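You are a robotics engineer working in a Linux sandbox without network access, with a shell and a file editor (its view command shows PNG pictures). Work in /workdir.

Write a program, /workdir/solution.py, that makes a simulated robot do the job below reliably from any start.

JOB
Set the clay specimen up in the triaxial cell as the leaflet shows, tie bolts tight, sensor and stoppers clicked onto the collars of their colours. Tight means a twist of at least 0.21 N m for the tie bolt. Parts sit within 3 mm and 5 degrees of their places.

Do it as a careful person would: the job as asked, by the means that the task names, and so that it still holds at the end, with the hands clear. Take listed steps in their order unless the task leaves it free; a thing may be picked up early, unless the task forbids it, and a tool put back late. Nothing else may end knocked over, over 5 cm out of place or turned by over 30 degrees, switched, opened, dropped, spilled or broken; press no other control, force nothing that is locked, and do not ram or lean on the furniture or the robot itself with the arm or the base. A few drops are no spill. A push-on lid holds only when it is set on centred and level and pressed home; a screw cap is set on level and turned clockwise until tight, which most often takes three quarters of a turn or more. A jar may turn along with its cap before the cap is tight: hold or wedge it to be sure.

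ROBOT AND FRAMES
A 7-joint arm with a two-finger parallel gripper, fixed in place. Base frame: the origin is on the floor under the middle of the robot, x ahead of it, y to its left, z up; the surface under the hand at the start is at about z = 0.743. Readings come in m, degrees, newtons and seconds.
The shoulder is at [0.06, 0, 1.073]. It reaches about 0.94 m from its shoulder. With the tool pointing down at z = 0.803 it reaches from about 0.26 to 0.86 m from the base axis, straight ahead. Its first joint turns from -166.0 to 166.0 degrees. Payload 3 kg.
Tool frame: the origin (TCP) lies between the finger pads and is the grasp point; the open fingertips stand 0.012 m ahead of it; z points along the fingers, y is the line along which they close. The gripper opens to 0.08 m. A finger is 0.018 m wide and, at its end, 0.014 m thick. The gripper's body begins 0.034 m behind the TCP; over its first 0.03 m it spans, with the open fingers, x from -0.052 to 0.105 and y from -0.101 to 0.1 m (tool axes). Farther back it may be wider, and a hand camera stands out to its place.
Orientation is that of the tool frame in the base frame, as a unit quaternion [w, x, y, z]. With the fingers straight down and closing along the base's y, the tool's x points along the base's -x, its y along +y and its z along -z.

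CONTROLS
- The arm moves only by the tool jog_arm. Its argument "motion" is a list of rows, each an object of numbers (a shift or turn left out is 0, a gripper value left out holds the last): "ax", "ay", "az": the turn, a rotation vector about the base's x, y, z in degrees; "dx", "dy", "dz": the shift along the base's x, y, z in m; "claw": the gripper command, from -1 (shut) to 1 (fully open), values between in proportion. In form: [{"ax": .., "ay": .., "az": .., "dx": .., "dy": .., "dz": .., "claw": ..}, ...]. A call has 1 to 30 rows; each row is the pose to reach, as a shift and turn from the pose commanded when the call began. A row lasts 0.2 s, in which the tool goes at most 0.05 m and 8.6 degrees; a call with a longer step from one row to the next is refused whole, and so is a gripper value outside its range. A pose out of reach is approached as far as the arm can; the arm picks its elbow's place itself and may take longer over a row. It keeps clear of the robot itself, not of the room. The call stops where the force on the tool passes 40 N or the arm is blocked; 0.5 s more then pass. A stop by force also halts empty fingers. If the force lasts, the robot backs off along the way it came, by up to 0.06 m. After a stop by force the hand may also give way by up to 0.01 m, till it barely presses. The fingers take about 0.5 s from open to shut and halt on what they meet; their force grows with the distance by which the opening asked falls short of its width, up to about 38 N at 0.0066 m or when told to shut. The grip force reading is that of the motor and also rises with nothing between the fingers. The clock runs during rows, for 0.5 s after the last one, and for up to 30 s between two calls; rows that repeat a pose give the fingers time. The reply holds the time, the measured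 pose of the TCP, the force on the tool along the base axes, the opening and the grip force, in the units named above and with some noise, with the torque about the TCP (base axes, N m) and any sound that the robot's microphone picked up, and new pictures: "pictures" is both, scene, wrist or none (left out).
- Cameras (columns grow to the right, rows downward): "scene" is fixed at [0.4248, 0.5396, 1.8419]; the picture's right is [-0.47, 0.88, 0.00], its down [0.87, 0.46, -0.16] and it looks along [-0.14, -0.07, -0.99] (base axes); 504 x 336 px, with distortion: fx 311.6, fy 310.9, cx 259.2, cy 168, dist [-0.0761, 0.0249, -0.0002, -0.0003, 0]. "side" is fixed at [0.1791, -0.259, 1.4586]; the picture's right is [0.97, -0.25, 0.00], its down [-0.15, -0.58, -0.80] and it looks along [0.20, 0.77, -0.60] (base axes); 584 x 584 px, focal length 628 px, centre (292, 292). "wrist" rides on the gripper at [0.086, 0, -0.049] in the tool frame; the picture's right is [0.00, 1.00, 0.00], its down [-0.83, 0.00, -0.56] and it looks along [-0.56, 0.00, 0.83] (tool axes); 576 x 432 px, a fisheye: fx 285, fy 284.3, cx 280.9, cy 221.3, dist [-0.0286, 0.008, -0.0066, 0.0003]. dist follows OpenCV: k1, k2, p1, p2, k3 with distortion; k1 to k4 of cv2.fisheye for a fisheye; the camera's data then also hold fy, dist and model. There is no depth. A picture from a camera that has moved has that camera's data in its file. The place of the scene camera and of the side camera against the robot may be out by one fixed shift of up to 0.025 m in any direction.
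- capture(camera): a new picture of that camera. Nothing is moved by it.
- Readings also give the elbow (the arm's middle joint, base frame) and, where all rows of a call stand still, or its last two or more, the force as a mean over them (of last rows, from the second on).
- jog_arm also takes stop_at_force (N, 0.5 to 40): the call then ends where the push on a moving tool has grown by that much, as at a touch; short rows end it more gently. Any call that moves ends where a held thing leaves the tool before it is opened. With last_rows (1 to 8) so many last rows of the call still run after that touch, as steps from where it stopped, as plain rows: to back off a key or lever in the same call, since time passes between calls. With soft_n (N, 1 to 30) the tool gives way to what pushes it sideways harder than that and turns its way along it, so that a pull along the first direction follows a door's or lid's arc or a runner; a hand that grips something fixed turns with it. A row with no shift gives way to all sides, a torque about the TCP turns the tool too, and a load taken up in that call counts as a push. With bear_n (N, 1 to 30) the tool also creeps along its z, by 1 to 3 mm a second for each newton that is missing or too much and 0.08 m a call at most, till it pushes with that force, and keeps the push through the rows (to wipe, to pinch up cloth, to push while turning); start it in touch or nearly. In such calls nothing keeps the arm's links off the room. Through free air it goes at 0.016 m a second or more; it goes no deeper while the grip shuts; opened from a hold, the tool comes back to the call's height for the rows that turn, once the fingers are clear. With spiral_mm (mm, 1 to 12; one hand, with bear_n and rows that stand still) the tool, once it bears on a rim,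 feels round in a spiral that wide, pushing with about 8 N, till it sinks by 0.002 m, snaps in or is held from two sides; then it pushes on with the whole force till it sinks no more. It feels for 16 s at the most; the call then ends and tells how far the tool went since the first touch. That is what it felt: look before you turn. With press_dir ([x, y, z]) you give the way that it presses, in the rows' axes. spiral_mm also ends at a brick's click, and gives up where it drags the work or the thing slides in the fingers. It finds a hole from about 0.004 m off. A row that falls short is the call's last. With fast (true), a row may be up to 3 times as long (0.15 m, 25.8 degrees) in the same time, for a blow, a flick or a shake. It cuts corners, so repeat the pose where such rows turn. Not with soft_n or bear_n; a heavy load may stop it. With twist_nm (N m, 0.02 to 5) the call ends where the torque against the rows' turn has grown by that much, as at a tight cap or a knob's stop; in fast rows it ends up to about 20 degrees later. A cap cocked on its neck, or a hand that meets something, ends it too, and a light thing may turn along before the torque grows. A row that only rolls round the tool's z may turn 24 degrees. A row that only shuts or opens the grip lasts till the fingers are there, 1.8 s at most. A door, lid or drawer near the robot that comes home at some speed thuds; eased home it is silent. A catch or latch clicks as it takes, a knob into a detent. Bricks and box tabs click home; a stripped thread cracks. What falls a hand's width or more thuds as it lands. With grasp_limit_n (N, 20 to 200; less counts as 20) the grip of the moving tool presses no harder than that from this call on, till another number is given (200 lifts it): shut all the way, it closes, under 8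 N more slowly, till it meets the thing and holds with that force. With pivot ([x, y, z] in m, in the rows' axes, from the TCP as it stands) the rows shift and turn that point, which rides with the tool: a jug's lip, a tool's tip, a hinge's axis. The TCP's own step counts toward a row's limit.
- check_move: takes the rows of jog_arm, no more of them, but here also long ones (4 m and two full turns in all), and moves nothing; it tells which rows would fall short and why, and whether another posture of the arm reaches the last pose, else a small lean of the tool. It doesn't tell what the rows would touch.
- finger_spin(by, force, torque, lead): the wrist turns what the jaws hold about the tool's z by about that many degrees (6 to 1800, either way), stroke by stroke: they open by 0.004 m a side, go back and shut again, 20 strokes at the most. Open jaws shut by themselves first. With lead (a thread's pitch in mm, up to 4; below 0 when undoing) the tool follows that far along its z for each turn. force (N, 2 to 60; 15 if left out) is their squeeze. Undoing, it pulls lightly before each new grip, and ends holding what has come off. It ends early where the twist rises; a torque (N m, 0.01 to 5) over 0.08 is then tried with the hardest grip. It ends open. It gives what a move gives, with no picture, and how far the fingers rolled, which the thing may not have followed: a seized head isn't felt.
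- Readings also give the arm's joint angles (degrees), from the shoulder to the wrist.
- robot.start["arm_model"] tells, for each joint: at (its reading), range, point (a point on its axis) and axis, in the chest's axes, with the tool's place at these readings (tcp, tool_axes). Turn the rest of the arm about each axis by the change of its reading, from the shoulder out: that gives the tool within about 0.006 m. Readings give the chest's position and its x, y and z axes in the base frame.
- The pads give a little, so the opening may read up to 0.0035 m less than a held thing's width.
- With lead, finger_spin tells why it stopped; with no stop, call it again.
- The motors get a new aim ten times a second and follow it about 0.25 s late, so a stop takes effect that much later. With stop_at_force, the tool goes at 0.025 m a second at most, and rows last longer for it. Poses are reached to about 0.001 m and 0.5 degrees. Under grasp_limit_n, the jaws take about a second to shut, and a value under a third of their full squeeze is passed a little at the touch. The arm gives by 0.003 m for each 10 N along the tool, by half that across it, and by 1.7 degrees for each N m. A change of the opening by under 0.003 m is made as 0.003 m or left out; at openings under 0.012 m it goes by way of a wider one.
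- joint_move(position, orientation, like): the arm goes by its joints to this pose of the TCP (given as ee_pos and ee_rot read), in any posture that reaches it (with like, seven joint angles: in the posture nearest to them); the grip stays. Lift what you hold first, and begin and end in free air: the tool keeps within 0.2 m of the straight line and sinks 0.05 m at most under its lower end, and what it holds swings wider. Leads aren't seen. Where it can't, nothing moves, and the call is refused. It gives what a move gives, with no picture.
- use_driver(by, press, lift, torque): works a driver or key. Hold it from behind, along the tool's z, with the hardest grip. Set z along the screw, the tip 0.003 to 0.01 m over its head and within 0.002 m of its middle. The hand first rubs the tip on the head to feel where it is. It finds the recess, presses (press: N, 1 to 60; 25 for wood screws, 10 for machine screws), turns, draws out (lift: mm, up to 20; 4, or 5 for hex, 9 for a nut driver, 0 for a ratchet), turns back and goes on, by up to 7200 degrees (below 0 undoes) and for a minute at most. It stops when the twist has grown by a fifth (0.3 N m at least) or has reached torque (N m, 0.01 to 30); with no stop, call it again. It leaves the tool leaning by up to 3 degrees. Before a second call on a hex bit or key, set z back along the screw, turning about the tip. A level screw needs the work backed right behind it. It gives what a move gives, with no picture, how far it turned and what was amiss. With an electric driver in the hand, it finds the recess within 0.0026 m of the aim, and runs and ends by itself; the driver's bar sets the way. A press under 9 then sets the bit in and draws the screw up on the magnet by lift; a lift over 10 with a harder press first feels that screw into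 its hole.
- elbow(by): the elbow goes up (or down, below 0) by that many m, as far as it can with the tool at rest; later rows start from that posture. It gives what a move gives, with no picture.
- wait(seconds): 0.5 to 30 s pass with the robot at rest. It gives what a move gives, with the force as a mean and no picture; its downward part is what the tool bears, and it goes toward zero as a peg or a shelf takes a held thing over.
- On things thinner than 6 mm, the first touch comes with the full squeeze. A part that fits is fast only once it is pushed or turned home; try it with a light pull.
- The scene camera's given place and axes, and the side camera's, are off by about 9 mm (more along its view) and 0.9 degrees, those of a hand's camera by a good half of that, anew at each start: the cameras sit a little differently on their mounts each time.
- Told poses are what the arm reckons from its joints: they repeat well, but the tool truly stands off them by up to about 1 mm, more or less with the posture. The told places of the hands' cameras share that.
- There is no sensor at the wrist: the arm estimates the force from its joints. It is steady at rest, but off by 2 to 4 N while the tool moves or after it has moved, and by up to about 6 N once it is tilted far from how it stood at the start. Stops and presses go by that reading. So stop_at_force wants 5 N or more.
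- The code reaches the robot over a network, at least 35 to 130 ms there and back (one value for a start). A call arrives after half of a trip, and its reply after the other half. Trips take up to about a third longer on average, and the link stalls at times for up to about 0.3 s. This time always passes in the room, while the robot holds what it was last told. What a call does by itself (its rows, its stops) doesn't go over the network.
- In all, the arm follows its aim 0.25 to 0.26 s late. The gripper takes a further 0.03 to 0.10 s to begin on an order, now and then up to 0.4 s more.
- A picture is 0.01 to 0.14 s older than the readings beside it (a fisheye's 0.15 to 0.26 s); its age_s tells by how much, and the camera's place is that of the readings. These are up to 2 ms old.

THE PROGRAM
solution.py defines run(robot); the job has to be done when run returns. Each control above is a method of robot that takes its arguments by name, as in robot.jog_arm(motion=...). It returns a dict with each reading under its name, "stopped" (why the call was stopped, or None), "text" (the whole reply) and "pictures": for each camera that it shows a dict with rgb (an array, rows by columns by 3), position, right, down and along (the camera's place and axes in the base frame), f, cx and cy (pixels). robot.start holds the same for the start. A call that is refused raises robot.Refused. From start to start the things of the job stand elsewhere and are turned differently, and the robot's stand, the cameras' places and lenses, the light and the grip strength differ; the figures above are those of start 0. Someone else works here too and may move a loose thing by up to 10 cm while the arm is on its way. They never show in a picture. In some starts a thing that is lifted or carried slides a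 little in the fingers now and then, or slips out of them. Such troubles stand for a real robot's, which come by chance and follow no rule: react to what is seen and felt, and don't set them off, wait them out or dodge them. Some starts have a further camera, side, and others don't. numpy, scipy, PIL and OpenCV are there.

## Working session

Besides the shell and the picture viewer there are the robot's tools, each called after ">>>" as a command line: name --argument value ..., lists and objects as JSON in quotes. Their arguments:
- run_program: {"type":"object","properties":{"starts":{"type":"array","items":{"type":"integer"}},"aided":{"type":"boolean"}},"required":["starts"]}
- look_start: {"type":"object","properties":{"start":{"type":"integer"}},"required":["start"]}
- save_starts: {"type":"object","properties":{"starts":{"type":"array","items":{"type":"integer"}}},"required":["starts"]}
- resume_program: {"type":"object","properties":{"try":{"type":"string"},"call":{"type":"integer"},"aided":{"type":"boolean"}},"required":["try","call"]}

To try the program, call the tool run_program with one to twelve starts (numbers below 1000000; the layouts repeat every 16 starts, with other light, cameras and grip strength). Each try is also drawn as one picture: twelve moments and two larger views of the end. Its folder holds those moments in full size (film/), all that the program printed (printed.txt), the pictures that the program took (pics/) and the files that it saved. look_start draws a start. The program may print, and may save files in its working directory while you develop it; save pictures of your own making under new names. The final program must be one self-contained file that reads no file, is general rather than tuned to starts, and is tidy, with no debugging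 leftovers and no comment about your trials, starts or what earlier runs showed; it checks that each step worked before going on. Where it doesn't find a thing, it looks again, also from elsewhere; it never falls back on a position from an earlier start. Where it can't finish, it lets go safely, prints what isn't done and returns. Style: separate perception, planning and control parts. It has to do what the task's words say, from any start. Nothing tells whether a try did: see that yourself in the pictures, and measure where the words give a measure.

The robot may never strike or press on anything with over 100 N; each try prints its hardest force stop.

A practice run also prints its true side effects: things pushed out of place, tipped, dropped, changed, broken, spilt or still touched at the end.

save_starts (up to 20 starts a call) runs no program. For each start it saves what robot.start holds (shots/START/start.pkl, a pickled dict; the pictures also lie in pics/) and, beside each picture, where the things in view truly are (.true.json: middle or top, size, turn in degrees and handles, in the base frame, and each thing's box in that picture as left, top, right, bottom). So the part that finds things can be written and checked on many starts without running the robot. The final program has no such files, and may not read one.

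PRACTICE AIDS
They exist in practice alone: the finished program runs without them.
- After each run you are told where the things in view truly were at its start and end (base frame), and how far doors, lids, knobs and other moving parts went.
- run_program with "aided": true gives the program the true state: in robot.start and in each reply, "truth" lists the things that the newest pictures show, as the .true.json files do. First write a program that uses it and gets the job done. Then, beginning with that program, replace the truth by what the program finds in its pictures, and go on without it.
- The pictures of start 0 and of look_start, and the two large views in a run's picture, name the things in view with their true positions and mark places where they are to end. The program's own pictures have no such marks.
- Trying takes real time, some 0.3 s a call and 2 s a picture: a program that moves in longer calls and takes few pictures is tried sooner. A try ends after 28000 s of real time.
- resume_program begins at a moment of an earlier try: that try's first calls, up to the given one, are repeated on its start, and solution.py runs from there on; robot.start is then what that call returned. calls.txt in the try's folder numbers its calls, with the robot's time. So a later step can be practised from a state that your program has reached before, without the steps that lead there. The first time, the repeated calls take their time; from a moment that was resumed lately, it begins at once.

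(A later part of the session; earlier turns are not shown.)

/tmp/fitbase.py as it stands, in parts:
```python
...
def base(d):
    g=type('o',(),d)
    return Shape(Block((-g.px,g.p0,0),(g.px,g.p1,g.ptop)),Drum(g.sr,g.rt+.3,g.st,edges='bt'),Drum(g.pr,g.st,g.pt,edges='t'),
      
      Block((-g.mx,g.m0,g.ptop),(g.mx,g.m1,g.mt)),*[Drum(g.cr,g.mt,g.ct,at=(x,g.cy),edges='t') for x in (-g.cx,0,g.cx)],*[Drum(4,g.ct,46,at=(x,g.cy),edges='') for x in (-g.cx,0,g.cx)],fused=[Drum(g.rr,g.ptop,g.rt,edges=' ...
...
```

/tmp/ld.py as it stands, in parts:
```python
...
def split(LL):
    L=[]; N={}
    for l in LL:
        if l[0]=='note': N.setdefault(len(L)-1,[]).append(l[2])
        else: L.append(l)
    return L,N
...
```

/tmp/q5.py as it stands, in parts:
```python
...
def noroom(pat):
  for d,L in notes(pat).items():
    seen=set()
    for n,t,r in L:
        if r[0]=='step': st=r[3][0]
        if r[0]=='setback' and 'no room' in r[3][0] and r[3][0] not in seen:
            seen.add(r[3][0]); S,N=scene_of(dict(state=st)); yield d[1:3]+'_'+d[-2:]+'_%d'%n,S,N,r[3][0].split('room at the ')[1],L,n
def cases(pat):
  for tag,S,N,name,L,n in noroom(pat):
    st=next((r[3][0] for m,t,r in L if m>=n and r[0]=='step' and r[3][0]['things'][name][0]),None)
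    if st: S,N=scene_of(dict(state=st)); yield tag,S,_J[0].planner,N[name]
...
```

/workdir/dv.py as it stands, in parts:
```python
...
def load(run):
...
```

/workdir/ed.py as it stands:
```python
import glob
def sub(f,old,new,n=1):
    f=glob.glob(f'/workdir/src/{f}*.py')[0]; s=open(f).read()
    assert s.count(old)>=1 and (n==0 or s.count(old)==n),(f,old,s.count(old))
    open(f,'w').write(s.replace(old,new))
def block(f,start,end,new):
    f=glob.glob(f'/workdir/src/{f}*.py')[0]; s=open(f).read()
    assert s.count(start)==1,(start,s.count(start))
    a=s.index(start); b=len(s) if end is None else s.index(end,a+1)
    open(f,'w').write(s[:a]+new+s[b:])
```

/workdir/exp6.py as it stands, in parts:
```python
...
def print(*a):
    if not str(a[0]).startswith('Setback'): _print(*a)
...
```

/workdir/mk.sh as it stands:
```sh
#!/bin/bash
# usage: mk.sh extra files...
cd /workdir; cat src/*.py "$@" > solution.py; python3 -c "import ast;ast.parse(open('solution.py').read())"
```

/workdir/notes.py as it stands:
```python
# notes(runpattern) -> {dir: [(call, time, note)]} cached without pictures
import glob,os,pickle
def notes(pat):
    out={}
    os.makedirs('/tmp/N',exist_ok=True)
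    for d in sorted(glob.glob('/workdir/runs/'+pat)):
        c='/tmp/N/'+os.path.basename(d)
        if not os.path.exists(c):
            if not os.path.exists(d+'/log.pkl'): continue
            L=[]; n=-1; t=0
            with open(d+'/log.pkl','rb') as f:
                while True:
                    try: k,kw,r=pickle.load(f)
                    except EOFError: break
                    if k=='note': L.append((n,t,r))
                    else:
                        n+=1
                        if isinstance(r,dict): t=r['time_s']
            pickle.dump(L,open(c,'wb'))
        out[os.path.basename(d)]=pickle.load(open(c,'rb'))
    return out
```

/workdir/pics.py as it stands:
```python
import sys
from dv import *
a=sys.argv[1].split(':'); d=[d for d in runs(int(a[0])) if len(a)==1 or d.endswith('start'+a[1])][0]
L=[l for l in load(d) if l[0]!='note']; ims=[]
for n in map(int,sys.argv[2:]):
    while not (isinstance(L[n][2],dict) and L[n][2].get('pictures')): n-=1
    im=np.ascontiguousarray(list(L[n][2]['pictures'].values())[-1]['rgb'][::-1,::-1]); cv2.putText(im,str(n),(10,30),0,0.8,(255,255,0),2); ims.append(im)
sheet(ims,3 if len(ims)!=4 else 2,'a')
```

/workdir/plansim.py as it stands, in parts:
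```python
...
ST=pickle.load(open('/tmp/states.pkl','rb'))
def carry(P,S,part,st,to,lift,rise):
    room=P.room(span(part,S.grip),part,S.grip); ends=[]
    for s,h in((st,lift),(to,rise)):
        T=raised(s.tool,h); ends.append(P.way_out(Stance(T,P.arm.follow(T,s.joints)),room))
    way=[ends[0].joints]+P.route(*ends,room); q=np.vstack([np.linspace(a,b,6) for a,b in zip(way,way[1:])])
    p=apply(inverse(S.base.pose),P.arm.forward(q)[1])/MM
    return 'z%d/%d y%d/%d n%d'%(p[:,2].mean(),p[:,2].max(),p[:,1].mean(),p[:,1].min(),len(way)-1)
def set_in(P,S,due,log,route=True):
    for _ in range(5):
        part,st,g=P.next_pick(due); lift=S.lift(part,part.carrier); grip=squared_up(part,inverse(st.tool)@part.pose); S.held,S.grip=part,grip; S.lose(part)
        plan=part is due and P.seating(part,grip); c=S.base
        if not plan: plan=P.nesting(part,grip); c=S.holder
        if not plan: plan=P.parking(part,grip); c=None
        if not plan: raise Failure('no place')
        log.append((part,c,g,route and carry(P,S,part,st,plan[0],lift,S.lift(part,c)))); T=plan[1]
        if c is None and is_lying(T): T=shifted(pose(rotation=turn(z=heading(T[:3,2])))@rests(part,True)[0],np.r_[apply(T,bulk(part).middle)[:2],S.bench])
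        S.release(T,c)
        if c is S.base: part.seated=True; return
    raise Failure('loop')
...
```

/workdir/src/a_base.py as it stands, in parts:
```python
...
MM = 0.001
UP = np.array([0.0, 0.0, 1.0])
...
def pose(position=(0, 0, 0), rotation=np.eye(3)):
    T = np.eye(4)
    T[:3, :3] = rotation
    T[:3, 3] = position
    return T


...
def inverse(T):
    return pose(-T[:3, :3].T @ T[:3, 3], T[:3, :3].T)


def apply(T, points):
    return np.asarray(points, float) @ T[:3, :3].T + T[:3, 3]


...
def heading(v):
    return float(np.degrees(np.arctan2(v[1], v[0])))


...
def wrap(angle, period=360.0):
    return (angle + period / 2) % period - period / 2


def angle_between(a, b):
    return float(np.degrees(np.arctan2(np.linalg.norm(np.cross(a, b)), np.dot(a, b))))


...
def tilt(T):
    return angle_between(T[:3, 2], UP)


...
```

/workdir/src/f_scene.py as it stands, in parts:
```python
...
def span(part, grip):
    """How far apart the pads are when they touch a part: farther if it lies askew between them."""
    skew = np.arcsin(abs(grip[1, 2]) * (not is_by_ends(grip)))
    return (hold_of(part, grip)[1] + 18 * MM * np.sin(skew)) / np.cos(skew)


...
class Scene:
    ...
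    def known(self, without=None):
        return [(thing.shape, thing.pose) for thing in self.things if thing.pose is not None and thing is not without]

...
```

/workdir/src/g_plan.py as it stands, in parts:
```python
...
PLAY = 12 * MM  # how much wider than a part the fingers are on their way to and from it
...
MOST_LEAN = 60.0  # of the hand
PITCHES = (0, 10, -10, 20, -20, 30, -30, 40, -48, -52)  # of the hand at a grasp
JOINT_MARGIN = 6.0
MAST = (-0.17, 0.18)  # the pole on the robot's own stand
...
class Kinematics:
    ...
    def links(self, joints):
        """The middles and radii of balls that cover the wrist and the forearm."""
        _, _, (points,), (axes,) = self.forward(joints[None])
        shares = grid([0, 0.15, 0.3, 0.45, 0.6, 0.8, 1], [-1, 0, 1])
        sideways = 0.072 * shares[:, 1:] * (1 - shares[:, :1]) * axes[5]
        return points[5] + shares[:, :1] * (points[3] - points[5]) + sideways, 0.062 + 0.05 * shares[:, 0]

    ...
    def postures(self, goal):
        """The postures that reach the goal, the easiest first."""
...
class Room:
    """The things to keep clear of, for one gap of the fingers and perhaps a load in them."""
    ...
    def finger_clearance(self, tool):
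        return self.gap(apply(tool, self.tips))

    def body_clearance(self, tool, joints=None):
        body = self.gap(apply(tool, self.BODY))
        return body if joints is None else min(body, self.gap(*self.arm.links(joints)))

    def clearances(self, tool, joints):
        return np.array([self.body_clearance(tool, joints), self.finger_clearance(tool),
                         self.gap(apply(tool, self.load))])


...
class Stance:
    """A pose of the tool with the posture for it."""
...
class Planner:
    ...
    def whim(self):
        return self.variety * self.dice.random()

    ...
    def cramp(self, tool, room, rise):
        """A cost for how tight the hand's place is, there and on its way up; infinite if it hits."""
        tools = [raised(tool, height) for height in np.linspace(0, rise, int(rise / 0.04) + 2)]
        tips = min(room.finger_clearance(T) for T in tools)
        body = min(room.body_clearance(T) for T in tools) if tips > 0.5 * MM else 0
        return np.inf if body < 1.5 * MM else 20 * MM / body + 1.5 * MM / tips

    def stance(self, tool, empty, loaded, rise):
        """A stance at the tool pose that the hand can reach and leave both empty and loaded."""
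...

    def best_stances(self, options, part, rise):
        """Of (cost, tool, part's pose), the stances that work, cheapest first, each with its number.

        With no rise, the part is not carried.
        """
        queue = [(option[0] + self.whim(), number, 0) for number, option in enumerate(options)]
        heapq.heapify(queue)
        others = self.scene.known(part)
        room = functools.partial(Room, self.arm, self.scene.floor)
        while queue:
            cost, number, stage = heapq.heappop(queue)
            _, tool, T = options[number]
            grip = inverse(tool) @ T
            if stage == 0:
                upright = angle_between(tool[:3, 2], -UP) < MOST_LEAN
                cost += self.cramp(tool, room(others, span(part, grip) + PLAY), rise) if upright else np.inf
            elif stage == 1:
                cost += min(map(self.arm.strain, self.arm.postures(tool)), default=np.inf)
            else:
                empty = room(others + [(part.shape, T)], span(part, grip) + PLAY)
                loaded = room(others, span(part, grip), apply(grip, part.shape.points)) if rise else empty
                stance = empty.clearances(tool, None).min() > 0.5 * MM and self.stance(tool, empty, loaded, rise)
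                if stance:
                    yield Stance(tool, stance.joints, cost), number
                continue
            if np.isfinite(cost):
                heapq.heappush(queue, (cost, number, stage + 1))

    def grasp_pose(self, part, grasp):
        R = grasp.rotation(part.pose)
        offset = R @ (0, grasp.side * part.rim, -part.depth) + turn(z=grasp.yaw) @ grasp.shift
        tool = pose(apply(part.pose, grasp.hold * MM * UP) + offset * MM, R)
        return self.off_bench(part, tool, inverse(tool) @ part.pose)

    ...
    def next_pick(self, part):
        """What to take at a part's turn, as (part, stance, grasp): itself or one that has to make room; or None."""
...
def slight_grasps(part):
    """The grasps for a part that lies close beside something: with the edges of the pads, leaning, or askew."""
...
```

```bash
cd /workdir && python3 - <<'E'
from ed import *
block('g_','    def best_stances(self','    def grasp_pose(self','''    def ranked(self, options, part, rise):
        """Of (cost, tool, part's pose), those that leave the hand room, cheapest first, as (whole cost, number)."""
        queue = [(option[0] + self.whim(), number, 0) for number, option in enumerate(options)]
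        heapq.heapify(queue)
        while queue:
            cost, number, stage = heapq.heappop(queue)
            _, tool, T = options[number]
            gap = span(part, inverse(tool) @ T) + PLAY
            if stage == 0:
                upright = angle_between(tool[:3, 2], -UP) < MOST_LEAN
                cost += self.cramp(tool, self.room(gap, part), rise) if upright else np.inf
            elif stage == 1:
                cost += min(map(self.arm.strain, self.arm.postures(tool)), default=np.inf)
            elif Room(self.arm, self.scene.floor, [(part.shape, T)], gap).clearances(tool, None).min() > 0.5 * MM:
                yield cost, number
            if stage < 2 and np.isfinite(cost):
                heapq.heappush(queue, (cost, number, stage + 1))

    def best_stances(self, options, part, rise):
        """Of (cost, tool, part's pose), the stances that work, cheapest first, each with its number.

        With no rise, the part is not carried.
        """
        others, dead_ends = self.scene.known(part), 0
        room = functools.partial(Room, self.arm, self.scene.floor)
        for cost, number in self.ranked(options, part, rise):
            _, tool, T = options[number]
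            grip = inverse(tool) @ T
            empty = room(others + [(part.shape, T)], span(part, grip) + PLAY)
            loaded = room(others, span(part, grip), apply(grip, part.shape.points)) if rise else empty
            if stance := self.stance(tool, empty, loaded, rise):
                yield Stance(tool, stance.joints, cost), number
            elif (dead_ends := dead_ends + 1) == MOST_DEAD_ENDS:
                return

''')
sub('g_','JOINT_MARGIN = 6.0','MOST_DEAD_ENDS = 30  # so many stances without a way out end a search\nJOINT_MARGIN = 6.0')
E
./mk.sh rec.py; python3 /tmp/lint.py; sed -i 's/part,st,g=P.next_pick(due);/part,st,g=P.next_pick(due) or fail("no room");/; s/^def carry/def fail(w): raise Failure(w)\ndef carry/' plansim.py
cat > /tmp/b6.py <<'E'
exec(open('/tmp/q5.py').read())
for tag,S,P,part in cases('028_start62'):
    t=time.time(); print(P.next_pick(part),time.time()-t)
E
(timeout 550 python3 /tmp/b6.py > /tmp/o1.txt 2>&1 &) ; timeout 550 python3 plansim.py '[1,2,4,9,10,12,13]' | cut -c1-100; cat /tmp/o1.txt
```

```text
undefined STATE 2455
1 37s parked ['wall', 'stopper'] z88/120 y-199/-221 n5 | z94/120 y-157/-211 n4 | z77/104 y-118/-130 
2 35s parked ['stopper', 'sensor'] z132/199 y-168/-188 n8 | z94/120 y-190/-235 n10 | z86/104 y-176/-
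4 33s parked [] z111/159 y-144/-164 n5 | z95/119 y-143/-200 n3 | z184/200 y-167/-177 n7
9 47s parked ['wall', 'sensor', 'stopper'] z90/120 y-152/-161 n6 | z97/119 y-125/-134 n6 | z77/104 y
10 34s parked ['stopper', 'sensor', 'stopper'] z92/120 y-122/-138 n5 | z97/120 y-124/-132 n7 | z182/
12 45s parked ['stopper', 'stopper'] z155/225 y-38/-115 n6 | z122/159 y-32/-175 n6 | z210/279 y-150/
13 34s parked ['stopper', 'sensor'] z89/120 y-122/-148 n4 | z98/120 y-110/-119 n7 | z95/119 y-91/-10
None 236.2106215953827
```

>>> run_program --starts '[60,62,66,68,69,70,71,72]' --aided true

```text
start 60: the program ran to its end; ended at 2846 s after 872 calls; force stops 0; side effects: none; picture: runs/029_start60/film.png
truly, at the start (base frame, m): porous disc middle [0.367, 0.345, 0.771], turned 78.0 degrees; clay specimen middle [-0.1, 0.535, 0.784], turned -118.0 degrees; porous disc middle [0.441, 0.33, 0.771], turned 78.0 degrees; top platen middle [0.038, 0.712, 0.754], turned -117.0 degrees; cell wall middle [0.016, 0.57, 0.811], turned 64.0 degrees; cell head middle [-0.153, 0.701, 0.767], turned 85.0 degrees; loading piston middle [0.304, 0.493, 0.79], turned -42.0 degrees; steel ball middle [0.509, 0.316, 0.778], turned 78.0 degrees; tie bolt middle [0.405, 0.404, 0.844], turned 78.0 degrees; tie bolt middle [0.464, 0.392, 0.844], turned 78.0 degrees; tie bolt middle [0.522, 0.38, 0.844], turned 78.0 degrees; blue stopper middle [0.26, 0.428, 0.757], turned -75.0 degrees; pressure sensor middle [0.43, 0.572, 0.757], turned 171.0 degrees; red stopper middle [0.061, 0.438, 0.757], turned 116.0 degrees; cell base middle [0.181, 0.542, 0.769], turned -32.0 degrees
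truly, at the end (base frame, m): porous disc middle [0.193, 0.559, 0.794], turned -135.0 degrees; clay specimen middle [0.193, 0.56, 0.835], turned 91.0 degrees; porous disc middle [0.193, 0.559, 0.876], turned 88.0 degrees; top platen middle [0.194, 0.56, 0.887], turned 102.0 degrees; cell wall middle [0.193, 0.559, 0.842], turned 2.0 degrees; cell head middle [0.183, 0.56, 0.924], turned 87.0 degrees; loading piston middle [0.193, 0.56, 0.94], turned -180.0 degrees; steel ball middle [0.194, 0.56, 0.991], turned -156.0 degrees; tie bolt middle [0.226, 0.612, 0.853], turned -120.0 degrees; tie bolt middle [0.131, 0.562, 0.853], turned -52.0 degrees; tie bolt middle [0.222, 0.505, 0.853], turned 117.0 degrees; blue stopper middle [0.096, 0.5, 0.797], turned -112.0 degrees; pressure sensor middle [0.43, 0.572, 0.757], turned 171.0 degrees; red stopper middle [0.061, 0.438, 0.757], turned 116.0 degrees; cell base middle [0.181, 0.541, 0.769], turned -32.0 degrees
Setback while trying to set the pressure sensor in: the hand has no room at the pressure sensor.
Setback while trying to set the pressure sensor in: the hand has no room at the pressure sensor.
Setback while trying to set the pressure sensor in: the hand has no room at the pressure sensor.
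Setback while trying to set the pressure sensor in: the hand has no room at the pressure sensor.
Setback while trying to set the pressure sensor in: the hand has no room at the pressure sensor.
Setback while trying to set the pressure sensor in: the hand has no room at the pressure sensor.
Setback while trying to set the pressure sensor in: the hand has no room at the pressure sensor.
Setback while trying to set the pressure sensor in: the hand has no room at the pressure sensor.
Gave up: 8 tries to set the pressure sensor in failed.
Not done: set the pressure sensor in; set the red stopper in.
real 3599 cpu 918

start 62: the program ran to its end; ended at 2155 s after 834 calls; force stops 0; side effects: none; picture: runs/029_start62/film.png
truly, at the start (base frame, m): porous disc middle [0.564, 0.463, 0.765], turned 55.0 degrees; clay specimen middle [0.337, 0.396, 0.777], turned -66.0 degrees; porous disc middle [0.626, 0.42, 0.765], turned 55.0 degrees; top platen middle [0.167, 0.563, 0.747], turned -4.0 degrees; cell wall middle [0.206, 0.847, 0.804], turned 55.0 degrees; cell head middle [0.076, 0.738, 0.76], turned 127.0 degrees; loading piston middle [0.284, 0.775, 0.784], turned 138.0 degrees; steel ball middle [0.683, 0.38, 0.772], turned 55.0 degrees; tie bolt middle [0.622, 0.502, 0.837], turned 55.0 degrees; tie bolt middle [0.671, 0.468, 0.837], turned 55.0 degrees; tie bolt middle [0.72, 0.434, 0.837], turned 55.0 degrees; blue stopper middle [0.358, 0.317, 0.75], turned 103.0 degrees; pressure sensor middle [0.534, 0.331, 0.75], turned 15.0 degrees; red stopper middle [0.448, 0.259, 0.75], turned 55.0 degrees
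truly, at the end (base frame, m): porous disc middle [0.378, 0.6, 0.787], turned 142.0 degrees; clay specimen middle [0.378, 0.601, 0.829], turned -131.0 degrees; porous disc middle [0.378, 0.601, 0.87], turned -109.0 degrees; top platen middle [0.378, 0.599, 0.881], turned 170.0 degrees; cell wall middle [0.378, 0.6, 0.835], turned -116.0 degrees; cell head middle [0.38, 0.59, 0.917], turned -170.0 degrees; loading piston middle [0.378, 0.599, 0.933], turned 132.0 degrees; steel ball middle [0.378, 0.6, 0.984], turned 67.0 degrees; tie bolt middle [0.426, 0.64, 0.846], turned -162.0 degrees; tie bolt middle [0.32, 0.621, 0.846], turned 94.0 degrees; tie bolt middle [0.389, 0.539, 0.846], turned 135.0 degrees; blue stopper middle [0.268, 0.572, 0.79], turned -126.0 degrees; pressure sensor middle [0.3, 0.534, 0.797], turned 52.0 degrees; red stopper middle [0.332, 0.496, 0.79], turned -65.0 degrees; cell base middle [0.362, 0.586, 0.762], turned -50.0 degrees
Setback while trying to set the lower porous disc in: the lower porous disc slipped out of the fingers.
Setback while trying to set the top platen in: the top platen slipped out of the fingers.
Setback while trying to set the tie bolt 2 in: the tie bolt 2 slipped out of the fingers.
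Setback while trying to set the pressure sensor in: the pressure sensor slipped out of the fingers.
The cell is set up.
real 2820 cpu 429

start 66: the program ran to its end; ended at 2234 s after 910 calls; force stops 0; side effects: none; picture: runs/029_start66/film.png
truly, at the start (base frame, m): porous disc middle [0.672, 0.273, 0.756], turned 8.0 degrees; clay specimen middle [0.393, 0.783, 0.769], turned -135.0 degrees; porous disc middle [0.682, 0.199, 0.756], turned 8.0 degrees; top platen middle [0.375, 0.533, 0.739], turned -112.0 degrees; cell wall middle [0.46, 0.64, 0.796], turned -129.0 degrees; cell head middle [0.254, 0.734, 0.752], turned 23.0 degrees; loading piston middle [0.723, 0.062, 0.786], turned 116.0 degrees; steel ball middle [0.691, 0.129, 0.764], turned 8.0 degrees; tie bolt middle [0.74, 0.257, 0.829], turned 8.0 degrees; tie bolt middle [0.748, 0.197, 0.829], turned 8.0 degrees; tie bolt middle [0.756, 0.138, 0.829], turned 8.0 degrees; blue stopper middle [0.477, 0.31, 0.742], turned -85.0 degrees; pressure sensor middle [0.536, 0.346, 0.742], turned -151.0 degrees; red stopper middle [0.534, 0.188, 0.742], turned 43.0 degrees; parts holder middle [0.711, 0.193, 0.754], turned -82.0 degrees
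truly, at the end (base frame, m): porous disc middle [0.577, 0.502, 0.779], turned 169.0 degrees; clay specimen middle [0.578, 0.502, 0.82], turned -163.0 degrees; porous disc middle [0.578, 0.503, 0.862], turned -132.0 degrees; top platen middle [0.578, 0.501, 0.873], turned -4.0 degrees; cell wall middle [0.578, 0.502, 0.827], turned -78.0 degrees; cell head middle [0.569, 0.507, 0.909], turned 63.0 degrees; loading piston middle [0.578, 0.502, 0.925], turned 161.0 degrees; steel ball middle [0.579, 0.502, 0.976], turned 38.0 degrees; tie bolt middle [0.629, 0.536, 0.838], turned -27.0 degrees; tie bolt middle [0.522, 0.53, 0.838], turned 94.0 degrees; tie bolt middle [0.581, 0.44, 0.838], turned 46.0 degrees; blue stopper middle [0.465, 0.488, 0.782], turned -126.0 degrees; pressure sensor middle [0.492, 0.446, 0.789], turned -126.0 degrees; red stopper middle [0.52, 0.404, 0.782], turned -77.0 degrees; cell base middle [0.559, 0.49, 0.754], turned -57.0 degrees
Setback while trying to set the tie bolt 1 in: the tie bolt 1 slipped out of the fingers.
Setback while trying to set the tie bolt 1 in: the tie bolt 1 did not go down.
The cell is set up.
real 2769 cpu 251

start 68: the program ran to its end; ended at 1765 s after 668 calls; force stops 0; side effects: none; picture: runs/029_start68/film.png
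truly, at the start (base frame, m): porous disc middle [0.591, 0.495, 0.765], turned 46.0 degrees; clay specimen middle [0.194, 0.739, 0.777], turned 139.0 degrees; porous disc middle [0.645, 0.443, 0.765], turned 46.0 degrees; top platen middle [0.379, 0.42, 0.747], turned 32.0 degrees; cell wall middle [0.311, 0.786, 0.804], turned 59.0 degrees; cell head middle [0.027, 0.827, 0.76], turned 133.0 degrees; loading piston middle [0.473, 0.471, 0.784], turned -1.0 degrees; steel ball middle [0.696, 0.395, 0.772], turned 46.0 degrees; tie bolt middle [0.654, 0.525, 0.838], turned 46.0 degrees; tie bolt middle [0.698, 0.483, 0.838], turned 46.0 degrees; tie bolt middle [0.741, 0.442, 0.838], turned 46.0 degrees; blue stopper middle [0.476, 0.539, 0.75], turned 114.0 degrees; pressure sensor middle [0.462, 0.33, 0.75], turned 118.0 degrees; red stopper middle [0.326, 0.503, 0.75], turned 0.0 degrees
truly, at the end (base frame, m): porous disc middle [0.412, 0.658, 0.788], turned 89.0 degrees; clay specimen middle [0.412, 0.656, 0.829], turned -161.0 degrees; porous disc middle [0.411, 0.656, 0.87], turned -105.0 degrees; top platen middle [0.411, 0.656, 0.881], turned -162.0 degrees; cell wall middle [0.412, 0.657, 0.835], turned 31.0 degrees; cell head middle [0.402, 0.659, 0.917], turned 76.0 degrees; loading piston middle [0.412, 0.657, 0.933], turned -178.0 degrees; steel ball middle [0.412, 0.658, 0.984], turned 91.0 degrees; tie bolt middle [0.455, 0.701, 0.846], turned 36.0 degrees; tie bolt middle [0.351, 0.673, 0.846], turned 97.0 degrees; tie bolt middle [0.428, 0.597, 0.846], turned 107.0 degrees; blue stopper middle [0.304, 0.62, 0.791], turned -106.0 degrees; pressure sensor middle [0.34, 0.585, 0.798], turned -90.0 degrees; red stopper middle [0.375, 0.549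, 0.791], turned -60.0 degrees; cell base middle [0.396, 0.642, 0.762], turned -45.0 degrees
The cell is set up.
real 2235 cpu 180

start 69: the program ran to its end; ended at 1996 s after 785 calls; force stops 0; side effects: none; picture: runs/029_start69/film.png
truly, at the start (base frame, m): porous disc middle [0.45, 0.587, 0.763], turned 60.0 degrees; clay specimen middle [-0.117, 0.62, 0.775], turned -64.0 degrees; porous disc middle [0.515, 0.55, 0.763], turned 60.0 degrees; top platen middle [0.007, 0.563, 0.745], turned 133.0 degrees; cell wall middle [0.117, 0.748, 0.802], turned 145.0 degrees; cell head middle [-0.046, 0.772, 0.758], turned -50.0 degrees; loading piston middle [0.253, 0.366, 0.782], turned 62.0 degrees; steel ball middle [0.576, 0.515, 0.77], turned 60.0 degrees; tie bolt middle [0.504, 0.631, 0.836], turned 60.0 degrees; tie bolt middle [0.556, 0.601, 0.836], turned 60.0 degrees; tie bolt middle [0.608, 0.572, 0.836], turned 60.0 degrees; blue stopper middle [0.47, 0.344, 0.748], turned 55.0 degrees; pressure sensor middle [0.182, 0.475, 0.748], turned -158.0 degrees; red stopper middle [0.405, 0.484, 0.748], turned -100.0 degrees
truly, at the end (base frame, m): porous disc middle [0.234, 0.646, 0.786], turned 103.0 degrees; clay specimen middle [0.234, 0.646, 0.827], turned 11.0 degrees; porous disc middle [0.235, 0.646, 0.868], turned 88.0 degrees; top platen middle [0.234, 0.645, 0.879], turned 101.0 degrees; cell wall middle [0.233, 0.645, 0.833], turned 40.0 degrees; cell head middle [0.238, 0.636, 0.915], turned -152.0 degrees; loading piston middle [0.234, 0.645, 0.931], turned -15.0 degrees; steel ball middle [0.234, 0.645, 0.982], turned 38.0 degrees; tie bolt middle [0.267, 0.697, 0.844], turned 41.0 degrees; tie bolt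 middle [0.172, 0.647, 0.844], turned 89.0 degrees; tie bolt middle [0.263, 0.59, 0.844], turned 152.0 degrees; blue stopper middle [0.137, 0.585, 0.789], turned -91.0 degrees; pressure sensor middle [0.18, 0.558, 0.796], turned -65.0 degrees; red stopper middle [0.222, 0.532, 0.789], turned -51.0 degrees; cell base middle [0.222, 0.626, 0.76], turned -32.0 degrees
Setback while trying to set the tie bolt 1 in: the tie bolt 1 does not sit right.
The cell is set up.
real 2477 cpu 200

start 70: the program ran to its end; ended at 2045 s after 697 calls; force stops 0; side effects: none; picture: runs/029_start70/film.png
truly, at the start (base frame, m): porous disc middle [0.506, -0.443, 0.774], turned -33.0 degrees; clay specimen middle [0.412, -0.317, 0.787], turned 30.0 degrees; porous disc middle [0.465, -0.506, 0.774], turned -33.0 degrees; top platen middle [0.743, 0.106, 0.757], turned -164.0 degrees; cell wall middle [0.925, 0.02, 0.814], turned 49.0 degrees; cell head middle [0.72, -0.064, 0.77], turned -92.0 degrees; loading piston middle [0.38, -0.382, 0.793], turned -47.0 degrees; steel ball middle [0.426, -0.565, 0.781], turned -33.0 degrees; tie bolt middle [0.546, -0.5, 0.847], turned -33.0 degrees; tie bolt middle [0.513, -0.55, 0.847], turned -33.0 degrees; tie bolt middle [0.481, -0.6, 0.847], turned -33.0 degrees; blue stopper middle [0.576, -0.351, 0.76], turned -49.0 degrees; pressure sensor middle [0.438, -0.196, 0.76], turned 24.0 degrees; red stopper middle [0.49, -0.132, 0.76], turned 19.0 degrees; cell base middle [0.621, -0.238, 0.772], turned -122.0 degrees
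truly, at the end (base frame, m): porous disc middle [0.64, -0.251, 0.797], turned 12.0 degrees; clay specimen middle [0.639, -0.251, 0.838], turned 117.0 degrees; porous disc middle [0.639, -0.251, 0.879], turned 150.0 degrees; top platen middle [0.639, -0.25, 0.89], turned -92.0 degrees; cell wall middle [0.639, -0.25, 0.845], turned 2.0 degrees; cell head middle [0.639, -0.24, 0.927], turned -3.0 degrees; loading piston middle [0.639, -0.25, 0.943], turned 145.0 degrees; steel ball middle [0.64, -0.25, 0.994], turned -27.0 degrees; tie bolt middle [0.691, -0.284, 0.856], turned 149.0 degrees; tie bolt middle [0.642, -0.189, 0.856], turned -169.0 degrees; tie bolt middle [0.584, -0.279, 0.856], turned 10.0 degrees; blue stopper middle [0.58, -0.153, 0.8], turned 76.0 degrees; pressure sensor middle [0.553, -0.195, 0.807], turned 177.0 degrees; red stopper middle [0.526, -0.237, 0.8], turned -139.0 degrees; cell base middle [0.621, -0.239, 0.772], turned -123.0 degrees
The cell is set up.
real 2634 cpu 194

start 71: the program ran to its end; ended at 1836 s after 699 calls; force stops 0; side effects: none; picture: runs/029_start71/film.png
truly, at the start (base frame, m): porous disc middle [0.567, 0.302, 0.759], turned 37.0 degrees; clay specimen middle [0.208, 0.571, 0.772], turned 5.0 degrees; porous disc middle [0.613, 0.243, 0.759], turned 37.0 degrees; top platen middle [0.437, 0.287, 0.742], turned 47.0 degrees; cell wall middle [0.395, 0.682, 0.799], turned 123.0 degrees; cell head middle [0.238, 0.749, 0.755], turned 39.0 degrees; loading piston middle [0.806, 0.312, 0.778], turned 73.0 degrees; steel ball middle [0.655, 0.187, 0.766], turned 37.0 degrees; tie bolt middle [0.634, 0.322, 0.832], turned 37.0 degrees; tie bolt middle [0.671, 0.274, 0.832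], turned 37.0 degrees; tie bolt middle [0.707, 0.227, 0.832], turned 37.0 degrees; blue stopper middle [0.295, 0.372, 0.745], turned 13.0 degrees; pressure sensor middle [0.474, 0.112, 0.745], turned -175.0 degrees; red stopper middle [0.444, 0.181, 0.745], turned -34.0 degrees
truly, at the end (base frame, m): porous disc middle [0.446, 0.494, 0.782], turned -117.0 degrees; clay specimen middle [0.447, 0.494, 0.823], turned 22.0 degrees; porous disc middle [0.447, 0.495, 0.864], turned -118.0 degrees; top platen middle [0.448, 0.495, 0.875], turned -57.0 degrees; cell wall middle [0.446, 0.494, 0.83], turned -115.0 degrees; cell head middle [0.455, 0.499, 0.912], turned -57.0 degrees; loading piston middle [0.447, 0.494, 0.928], turned -135.0 degrees; steel ball middle [0.447, 0.495, 0.979], turned -129.0 degrees; tie bolt middle [0.498, 0.528, 0.841], turned -120.0 degrees; tie bolt middle [0.391, 0.522, 0.841], turned 14.0 degrees; tie bolt middle [0.449, 0.432, 0.841], turned 98.0 degrees; blue stopper middle [0.333, 0.481, 0.785], turned -147.0 degrees; pressure sensor middle [0.361, 0.439, 0.792], turned -102.0 degrees; red stopper middle [0.388, 0.397, 0.785], turned -72.0 degrees; cell base middle [0.428, 0.482, 0.757], turned -57.0 degrees
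The cell is set up.
real 2336 cpu 175

start 72: the program ran to its end; ended at 1807 s after 675 calls; force stops 0; side effects: none; picture: runs/029_start72/film.png
truly, at the start (base frame, m): porous disc middle [0.58, 0.484, 0.762], turned 43.0 degrees; clay specimen middle [0.155, 0.564, 0.775], turned -145.0 degrees; porous disc middle [0.631, 0.428, 0.762], turned 43.0 degrees; top platen middle [0.109, 0.62, 0.745], turned 157.0 degrees; cell wall middle [0.233, 0.684, 0.802], turned -78.0 degrees; cell head middle [0.105, 0.83, 0.758], turned 17.0 degrees; loading piston middle [0.26, 0.467, 0.781], turned 43.0 degrees; steel ball middle [0.678, 0.377, 0.769], turned 43.0 degrees; tie bolt middle [0.645, 0.509, 0.835], turned 43.0 degrees; tie bolt middle [0.686, 0.465, 0.835], turned 43.0 degrees; tie bolt middle [0.726, 0.421, 0.835], turned 43.0 degrees; blue stopper middle [0.478, 0.238, 0.748], turned -6.0 degrees; pressure sensor middle [0.392, 0.294, 0.748], turned -169.0 degrees; red stopper middle [0.377, 0.418, 0.748], turned 95.0 degrees; cell base middle [0.356, 0.571, 0.76], turned -50.0 degrees
truly, at the end (base frame, m): porous disc middle [0.372, 0.584, 0.785], turned -171.0 degrees; clay specimen middle [0.374, 0.584, 0.826], turned -91.0 degrees; porous disc middle [0.373, 0.583, 0.867], turned -112.0 degrees; top platen middle [0.373, 0.584, 0.878], turned 107.0 degrees; cell wall middle [0.372, 0.584, 0.833], turned -144.0 degrees; cell head middle [0.38, 0.589, 0.915], turned -51.0 degrees; loading piston middle [0.372, 0.583, 0.931], turned 101.0 degrees; steel ball middle [0.373, 0.584, 0.981], turned -131.0 degrees; tie bolt middle [0.42, 0.623, 0.843], turned -147.0 degrees; tie bolt middle [0.314, 0.606, 0.843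], turned -124.0 degrees; tie bolt middle [0.383, 0.523, 0.844], turned 116.0 degrees; blue stopper middle [0.262, 0.558, 0.788], turned -125.0 degrees; pressure sensor middle [0.294, 0.519, 0.795], turned -95.0 degrees; red stopper middle [0.325, 0.48, 0.788], turned -66.0 degrees; cell base middle [0.356, 0.57, 0.76], turned -50.0 degrees
The cell is set up.
real 2235 cpu 173
```

```bash
cd /workdir; cp -r src old/v8; python3 - <<'E'
import sys; sys.path.insert(0,'/workdir')
from notes import notes
for d,L in notes('029*').items():
    print(d,[(n,r[3][0][4:]) for n,t,r in L if r[0]=='setback'][:4], [(n,r[1]) for n,t,r in L if r[0]=='park'])
E
cat > /tmp/b7.py <<'E'
exec(open('/tmp/q5.py').read())
for tag,S,N,name,L,n in noroom('029_start60'):
    P=_J[0].planner; part=N[name]
    for t in (S.leaflet,S.holder,part):
        X=inverse(S.base.pose)@t.pose; print(t.name,(X[:3,3]/MM).round(1),round(heading(X[:3,0])),round(heading(X[:3,2])))
    rows=[]
    for g in slight_grasps(part):
        tool=P.grasp_pose(part,g); room=P.room(span(part,inverse(tool)@part.pose)+PLAY,part)
        b=room.body_clearance(tool); f=room.finger_clearance(tool)
        if b>-6*MM and f>0: rows.append((b,f,g,tool,room))
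    rows.sort(key=lambda r:-r[0])
    for b,f,g,tool,room in rows[:6]+[r for r in rows if not np.any(r[2].shift) and not r[2].roll and not r[2].skew][:8]:
        ps=P.arm.postures(tool)
        print(round(b/MM,1),round(f/MM,1),round(wrap(g.yaw-heading(S.base.pose[:3,0]))),g.pitch,g.by_ends,g.shift,g.roll,g.skew,[round(room.gap(*P.arm.links(q))/MM) for q in ps[:5]])
E
timeout 500 python3 /tmp/b7.py
```

```text
029_start60 [(612, 'hand has no room at the pressure sensor'), (644, 'hand has no room at the pressure sensor'), (675, 'hand has no room at the pressure sensor'), (706, 'hand has no room at the pressure sensor')] [(547, 'blue stopper')]
029_start62 [(84, 'lower porous disc slipped out of the fingers'), (197, 'top platen slipped out of the fingers'), (359, 'tie bolt 2 slipped out of the fingers'), (691, 'pressure sensor slipped out of the fingers')] [(721, 'pressure sensor')]
029_start66 [(266, 'tie bolt 1 slipped out of the fingers'), (393, 'tie bolt 1 did not go down')] [(295, 'tie bolt 1'), (393, 'tie bolt 1'), (702, 'blue stopper'), (783, 'pressure sensor')]
029_start68 [] []
029_start69 [(282, 'tie bolt 1 does not sit right')] [(630, 'pressure sensor'), (708, 'red stopper')]
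029_start70 [] [(70, 'blue stopper')]
029_start71 [] []
029_start72 [] []
leaflet [  9.9 114.   -0. ] -1 -10
parts holder [330.2 -30.6  -0. ] 21 -15
pressure sensor [  3.4 -39.7  21.4] 162 -68
-4.6 1.4 112 0 False (0, 0, 0) 0 -20 [40, 40, 38, 40, 34]
-5.8 1.1 112 0 False [7. 0. 0.] 0.0 0.0 [40, 40, 32, 40, 28]
```

```bash
cd /workdir && cat > /tmp/b8.py <<'E'
exec(open('/tmp/q5.py').read())
for d,L in notes(sys.argv[1]).items():
    B=None
    for n,t,r in L:
        if r[0]=='cal': B=r[2]
        if r[0] in('search','likeliest','tumbled') and sys.argv[2] in r[1] and int(sys.argv[3])<=n<=int(sys.argv[4]):
            print(n,r[0],r[2] is not None and ((inverse(B)@r[2])[:3,3]/MM).round(),r[2] is not None and round(tilt(r[2])),[np.round(x,2) if x is not None and not isinstance(x,str) else x for x in r[3]])
    print(apply(inverse(B),[0.43,0.572,0.757])/MM)
E
python3 /tmp/b8.py 029_start60 sensor 0 680;  python3 /tmp/b8.py 028_start60 sensor 0 680; python3 pics.py 29:60 3 5 7 9 11 13 15 17 19
```

```text
19 likeliest [ 12. -34.  21.] 90 [np.float64(0.56)]
45 likeliest [  6. -38.  21.] 90 [np.float64(0.27)]
45 tumbled False False [array([0.17]), np.int64(2102)]
45 search [  6. -38.  21.] 90 [np.float64(0.27), None]
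53 likeliest [  5. -38.  21.] 90 [np.float64(0.57)]
53 likeliest [  4. -40.  21.] 90 [np.float64(0.44)]
53 tumbled False False [array([], dtype=float64), np.int64(2141)]
53 search [  4. -40.  21.] 90 [np.float64(0.44), None]
623 likeliest [ 12. -35.  21.] 90 [np.float64(0.4)]
623 tumbled False False [array([0.15, 0.34]), np.int64(53283)]
623 search [ 12. -35.  21.] 90 [np.float64(0.4), None]
640 likeliest [ -6. -36.  21.] 90 [np.float64(0.66)]
640 likeliest [ -6. -39.  21.] 90 [np.float64(0.39)]
640 tumbled False False [array([0.17, 0.21]), np.int64(3774)]
640 search [ -6. -39.  21.] 90 [np.float64(0.39), None]
653 likeliest [  1. -40.  21.] 90 [np.float64(0.5)]
653 tumbled False False [array([0.29, 0.16, 0.2 ]), np.int64(53139)]
653 search [  1. -40.  21.] 90 [np.float64(0.5), None]
671 likeliest [  2. -40.  21.] 90 [np.float64(0.59)]
671 likeliest [  2. -40.  21.] 90 [np.float64(0.48)]
671 tumbled False False [array([0.36, 0.22]), np.int64(3648)]
671 search [  2. -40.  21.] 90 [np.float64(0.48), None]
[192.988 137.669  11.426]
19 likeliest [ -5. -39.  21.] 90 [np.float64(0.57)]
45 likeliest [ 45. -97.  21.] 90 [np.float64(0.28)]
45 tumbled False False [array([], dtype=float64), np.int64(2121)]
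45 search [ 45. -97.  21.] 90 [np.float64(0.28), None]
53 likeliest [  3. -39.  21.] 90 [np.float64(0.57)]
53 likeliest [  2. -40.  21.] 90 [np.float64(0.52)]
53 tumbled False False [array([], dtype=float64), np.int64(2129)]
53 search [  2. -40.  21.] 90 [np.float64(0.52), None]
[193.011 137.671  11.304]
```

View /workdir/tmp/a.png

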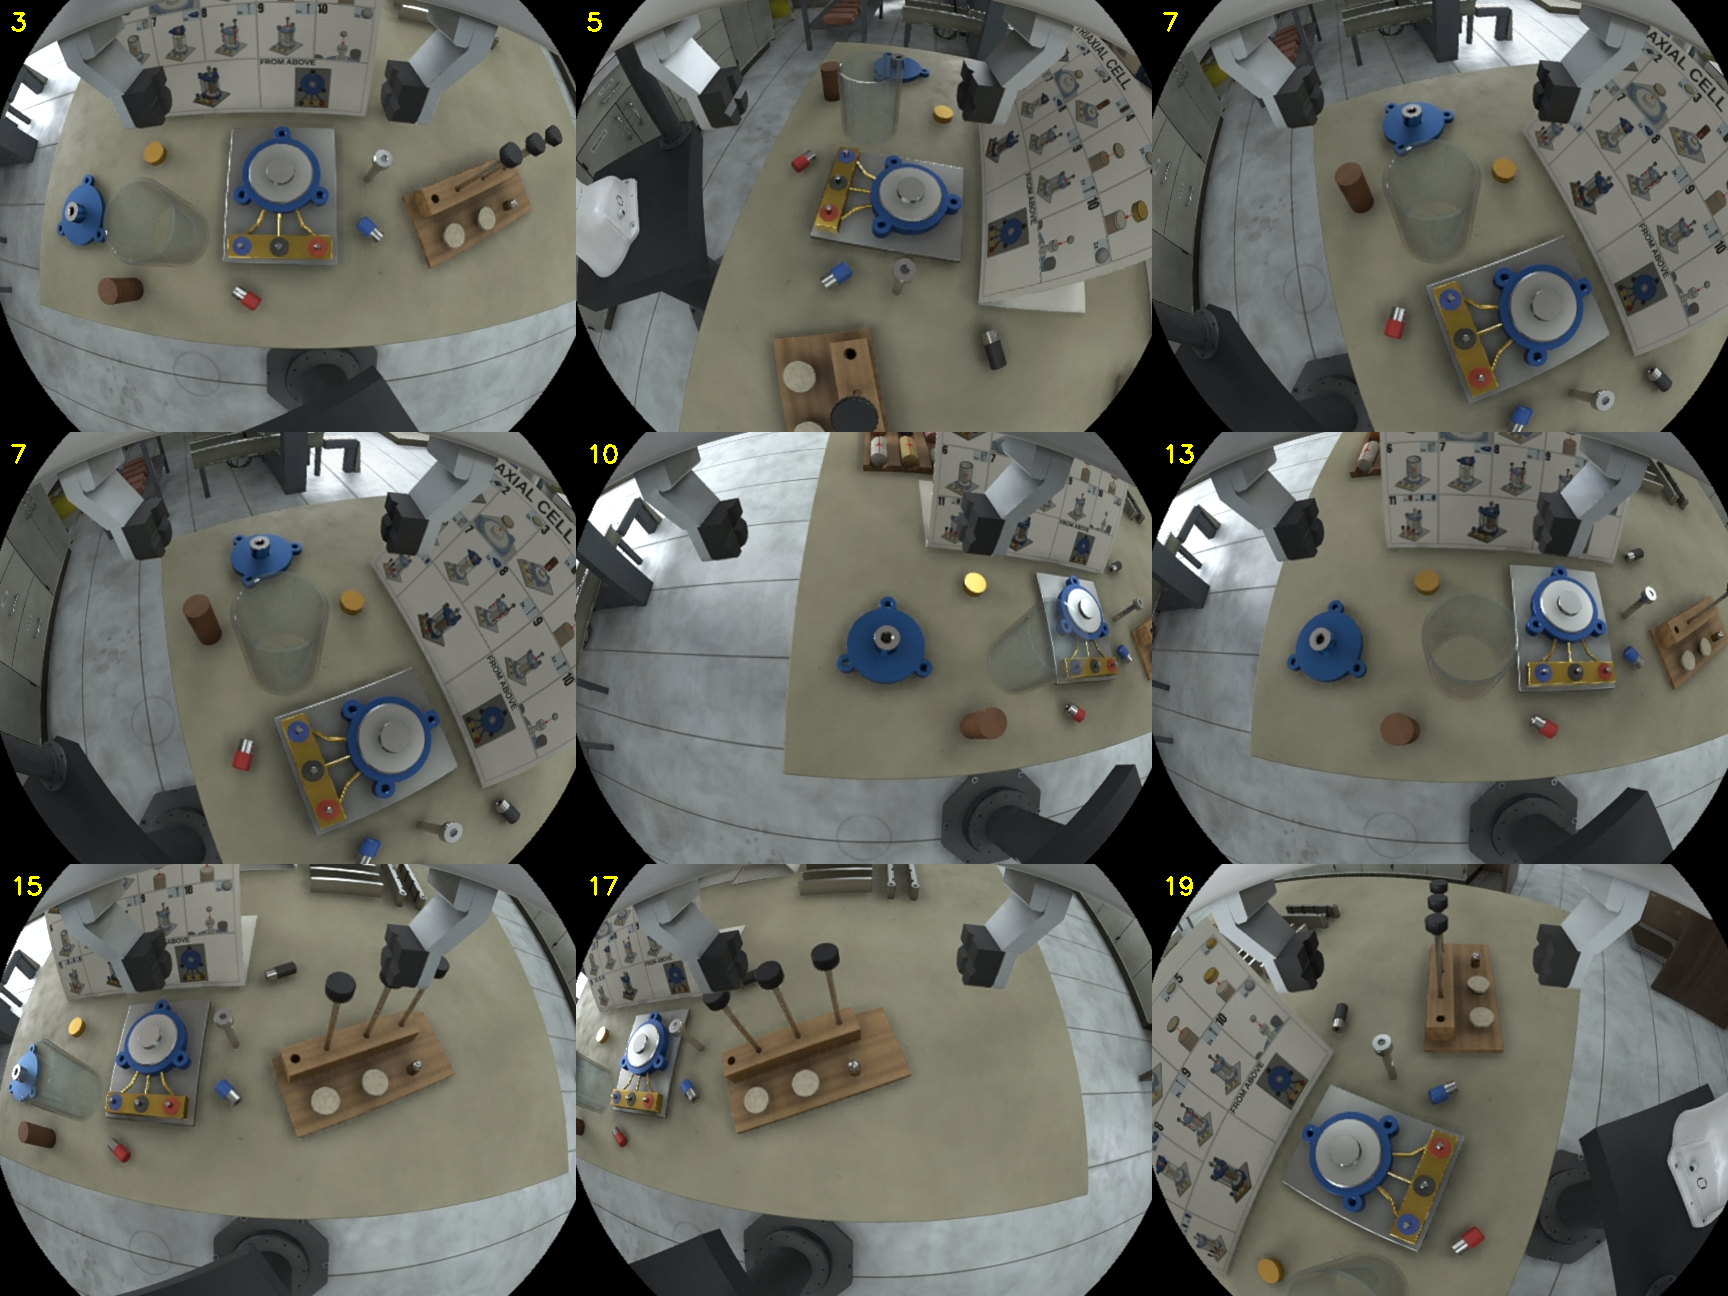

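```bash
cd /workdir && cat replay.py | head -30; cat > /tmp/b9.py <<'E'
exec(open('/tmp/q5.py').read())
for pat in ('022*','024*','025*','027*','028*','029*'):
  for d,L in notes(pat).items():
    st=[r[3][0] for n,t,r in L if r[0]=='step' and r[3][0]['things']['leaflet'][0]]
    if st:
        X=inverse(np.array(st[0]['things']['cell base'][0]))@np.array(st[0]['things']['leaflet'][0]); k=int(d.split('start')[1])
        print('%02d'%(k%16),k,(X[:2,3]/MM).round(),round(heading(X[:3,0])))
E
python3 /tmp/b9.py | sort | awk '{if($1!=p)printf "\n%s:",$1; p=$1; $1=""; printf "%s |",$0}'; python3 -c "
import json
for k in (0,12):
  d=json.load(open('/workdir/shots/%d/pics/000_scene.true.json'%k)); d=d['things'] if isinstance(d,dict) else d; print([x['name'] for x in d])"
```

```text
# exec this; replay(dir, upto) -> job ; VIEWS = [(call, view)], NOTES
import sys; sys.path.insert(0,'/workdir')
from dv import *
import time,traceback
exec(compile(''.join(open(f).read() for f in sorted(glob.glob('/workdir/src/*.py'))),'/workdir/solution.py','exec'))
np.set_printoptions(suppress=True,linewidth=200,precision=3)
class End(BaseException): pass
class Fake:
    class Refused(Exception): pass
    def __init__(s,L,upto): s.L=[l for l in L if l[0]!='note']; s.start=s.L[0][2]; s.n=0; s.upto=upto
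    def __getattr__(s,name):
        def call(**kw):
            if s.n+1>=len(s.L) or s.n>=s.upto: raise End
            if s.L[s.n+1][0]!=name or ('pictures' in kw)!=('pictures' in s.L[s.n+1][1]): print('diverged at',s.n+1); raise End
            s.n+=1; r=s.L[s.n][2]
            if isinstance(r,str): raise s.Refused(r)
            return r
        return call
NOTES=[]; VIEWS=[]
def note(*a): NOTES.append(a)
def mkview(scene,r):
    q=r['ee_rot']; v=scene.view(r['pictures']['wrist'],pose(r['ee_pos'],Rotation.from_quat(q[1:]+q[:1]).as_matrix()),r['finger_gap']); v.raw=r['pictures']['wrist']['rgb']; v.truth=r.get('truth'); return v
def replay(d,upto=10**9):
    f=Fake(load(d),upto); job=Job(f); look=job.look; VIEWS.clear(); NOTES.clear()
    def l():
        v=look(); v.raw=job.arm.reply['pictures']['wrist']['rgb']; v.call=f.n; VIEWS.append(v); return v
    job.look=l
    try: job.do()
    except End: pass
    except Exception: traceback.print_exc()
 32 [-152. 105.] 2 | 48 [-151. 106.] 2 | 64 [-151. 105.] 2 |
01: 33 [-80. 122.] 0 | 49 [-80. 122.] 0 | 65 [-81. 122.] 0 |
02: 34 [-69. 121.] -1 | 50 [-70. 120.] -1 | 66 [-69. 120.] -1 | 66 [-70. 120.] -1 |
03: 35 [-82. 108.] -2 | 51 [-82. 108.] -2 | 67 [-82. 109.] -2 |
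04: 36 [-63. 117.] -1 | 52 [-61. 117.] -2 | 68 [-64. 117.] -1 |
05: 37 [-90. 112.] 1 | 53 [-90. 111.] 1 | 69 [-89. 113.] 1 |
06: 38 [-53. 115.] 0 | 54 [-53. 114.] 0 | 6 [-53. 115.] 1 | 70 [-53. 115.] 0 |
07: 39 [ 29. 132.] 0 | 55 [ 29. 132.] 0 | 71 [ 30. 132.] 0 |
08: 40 [-129. 108.] 0 | 56 [-129. 107.] 0 | 72 [-130. 106.] 1 | 8 [-131. 107.] 0 |
09: 41 [-87. 126.] 2 | 57 [-87. 125.] 2 |
10: 10 [-149. 113.] 2 |
11: 11 [-116. 117.] 2 | 43 [-114. 117.] 2 | 59 [-114. 118.] 2 |
12: 12 [-77. 115.] -1 | 44 [-77. 115.] -1 | 60 [ 10. 113.] -1 | 60 [ 10. 114.] -1 |
13: 13 [-140. 123.] 1 | 45 [-140. 124.] 1 | 61 [-140. 123.] 0 |
14: 14 [-91. 129.] 0 | 46 [-91. 129.] -1 | 62 [-91. 129.] -1 | 62 [-91. 129.] 0 |
15: 15 [-41. 124.] 0 | 47 [-126. 124.] 0 | 63 [-126. 124.] 0 |['porous disc', 'clay specimen', 'porous disc', 'top platen', 'cell wall', 'cell head', 'loading piston', 'steel ball', 'tie bolt', 'tie bolt', 'tie bolt', 'blue stopper', 'pressure sensor', 'red stopper', 'cell base']
['porous disc', 'clay specimen', 'porous disc', 'top platen', 'cell wall', 'cell head', 'loading piston', 'steel ball', 'tie bolt', 'tie bolt', 'tie bolt', 'blue stopper', 'pressure sensor', 'red stopper', 'cell base', 'parts holder']
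```

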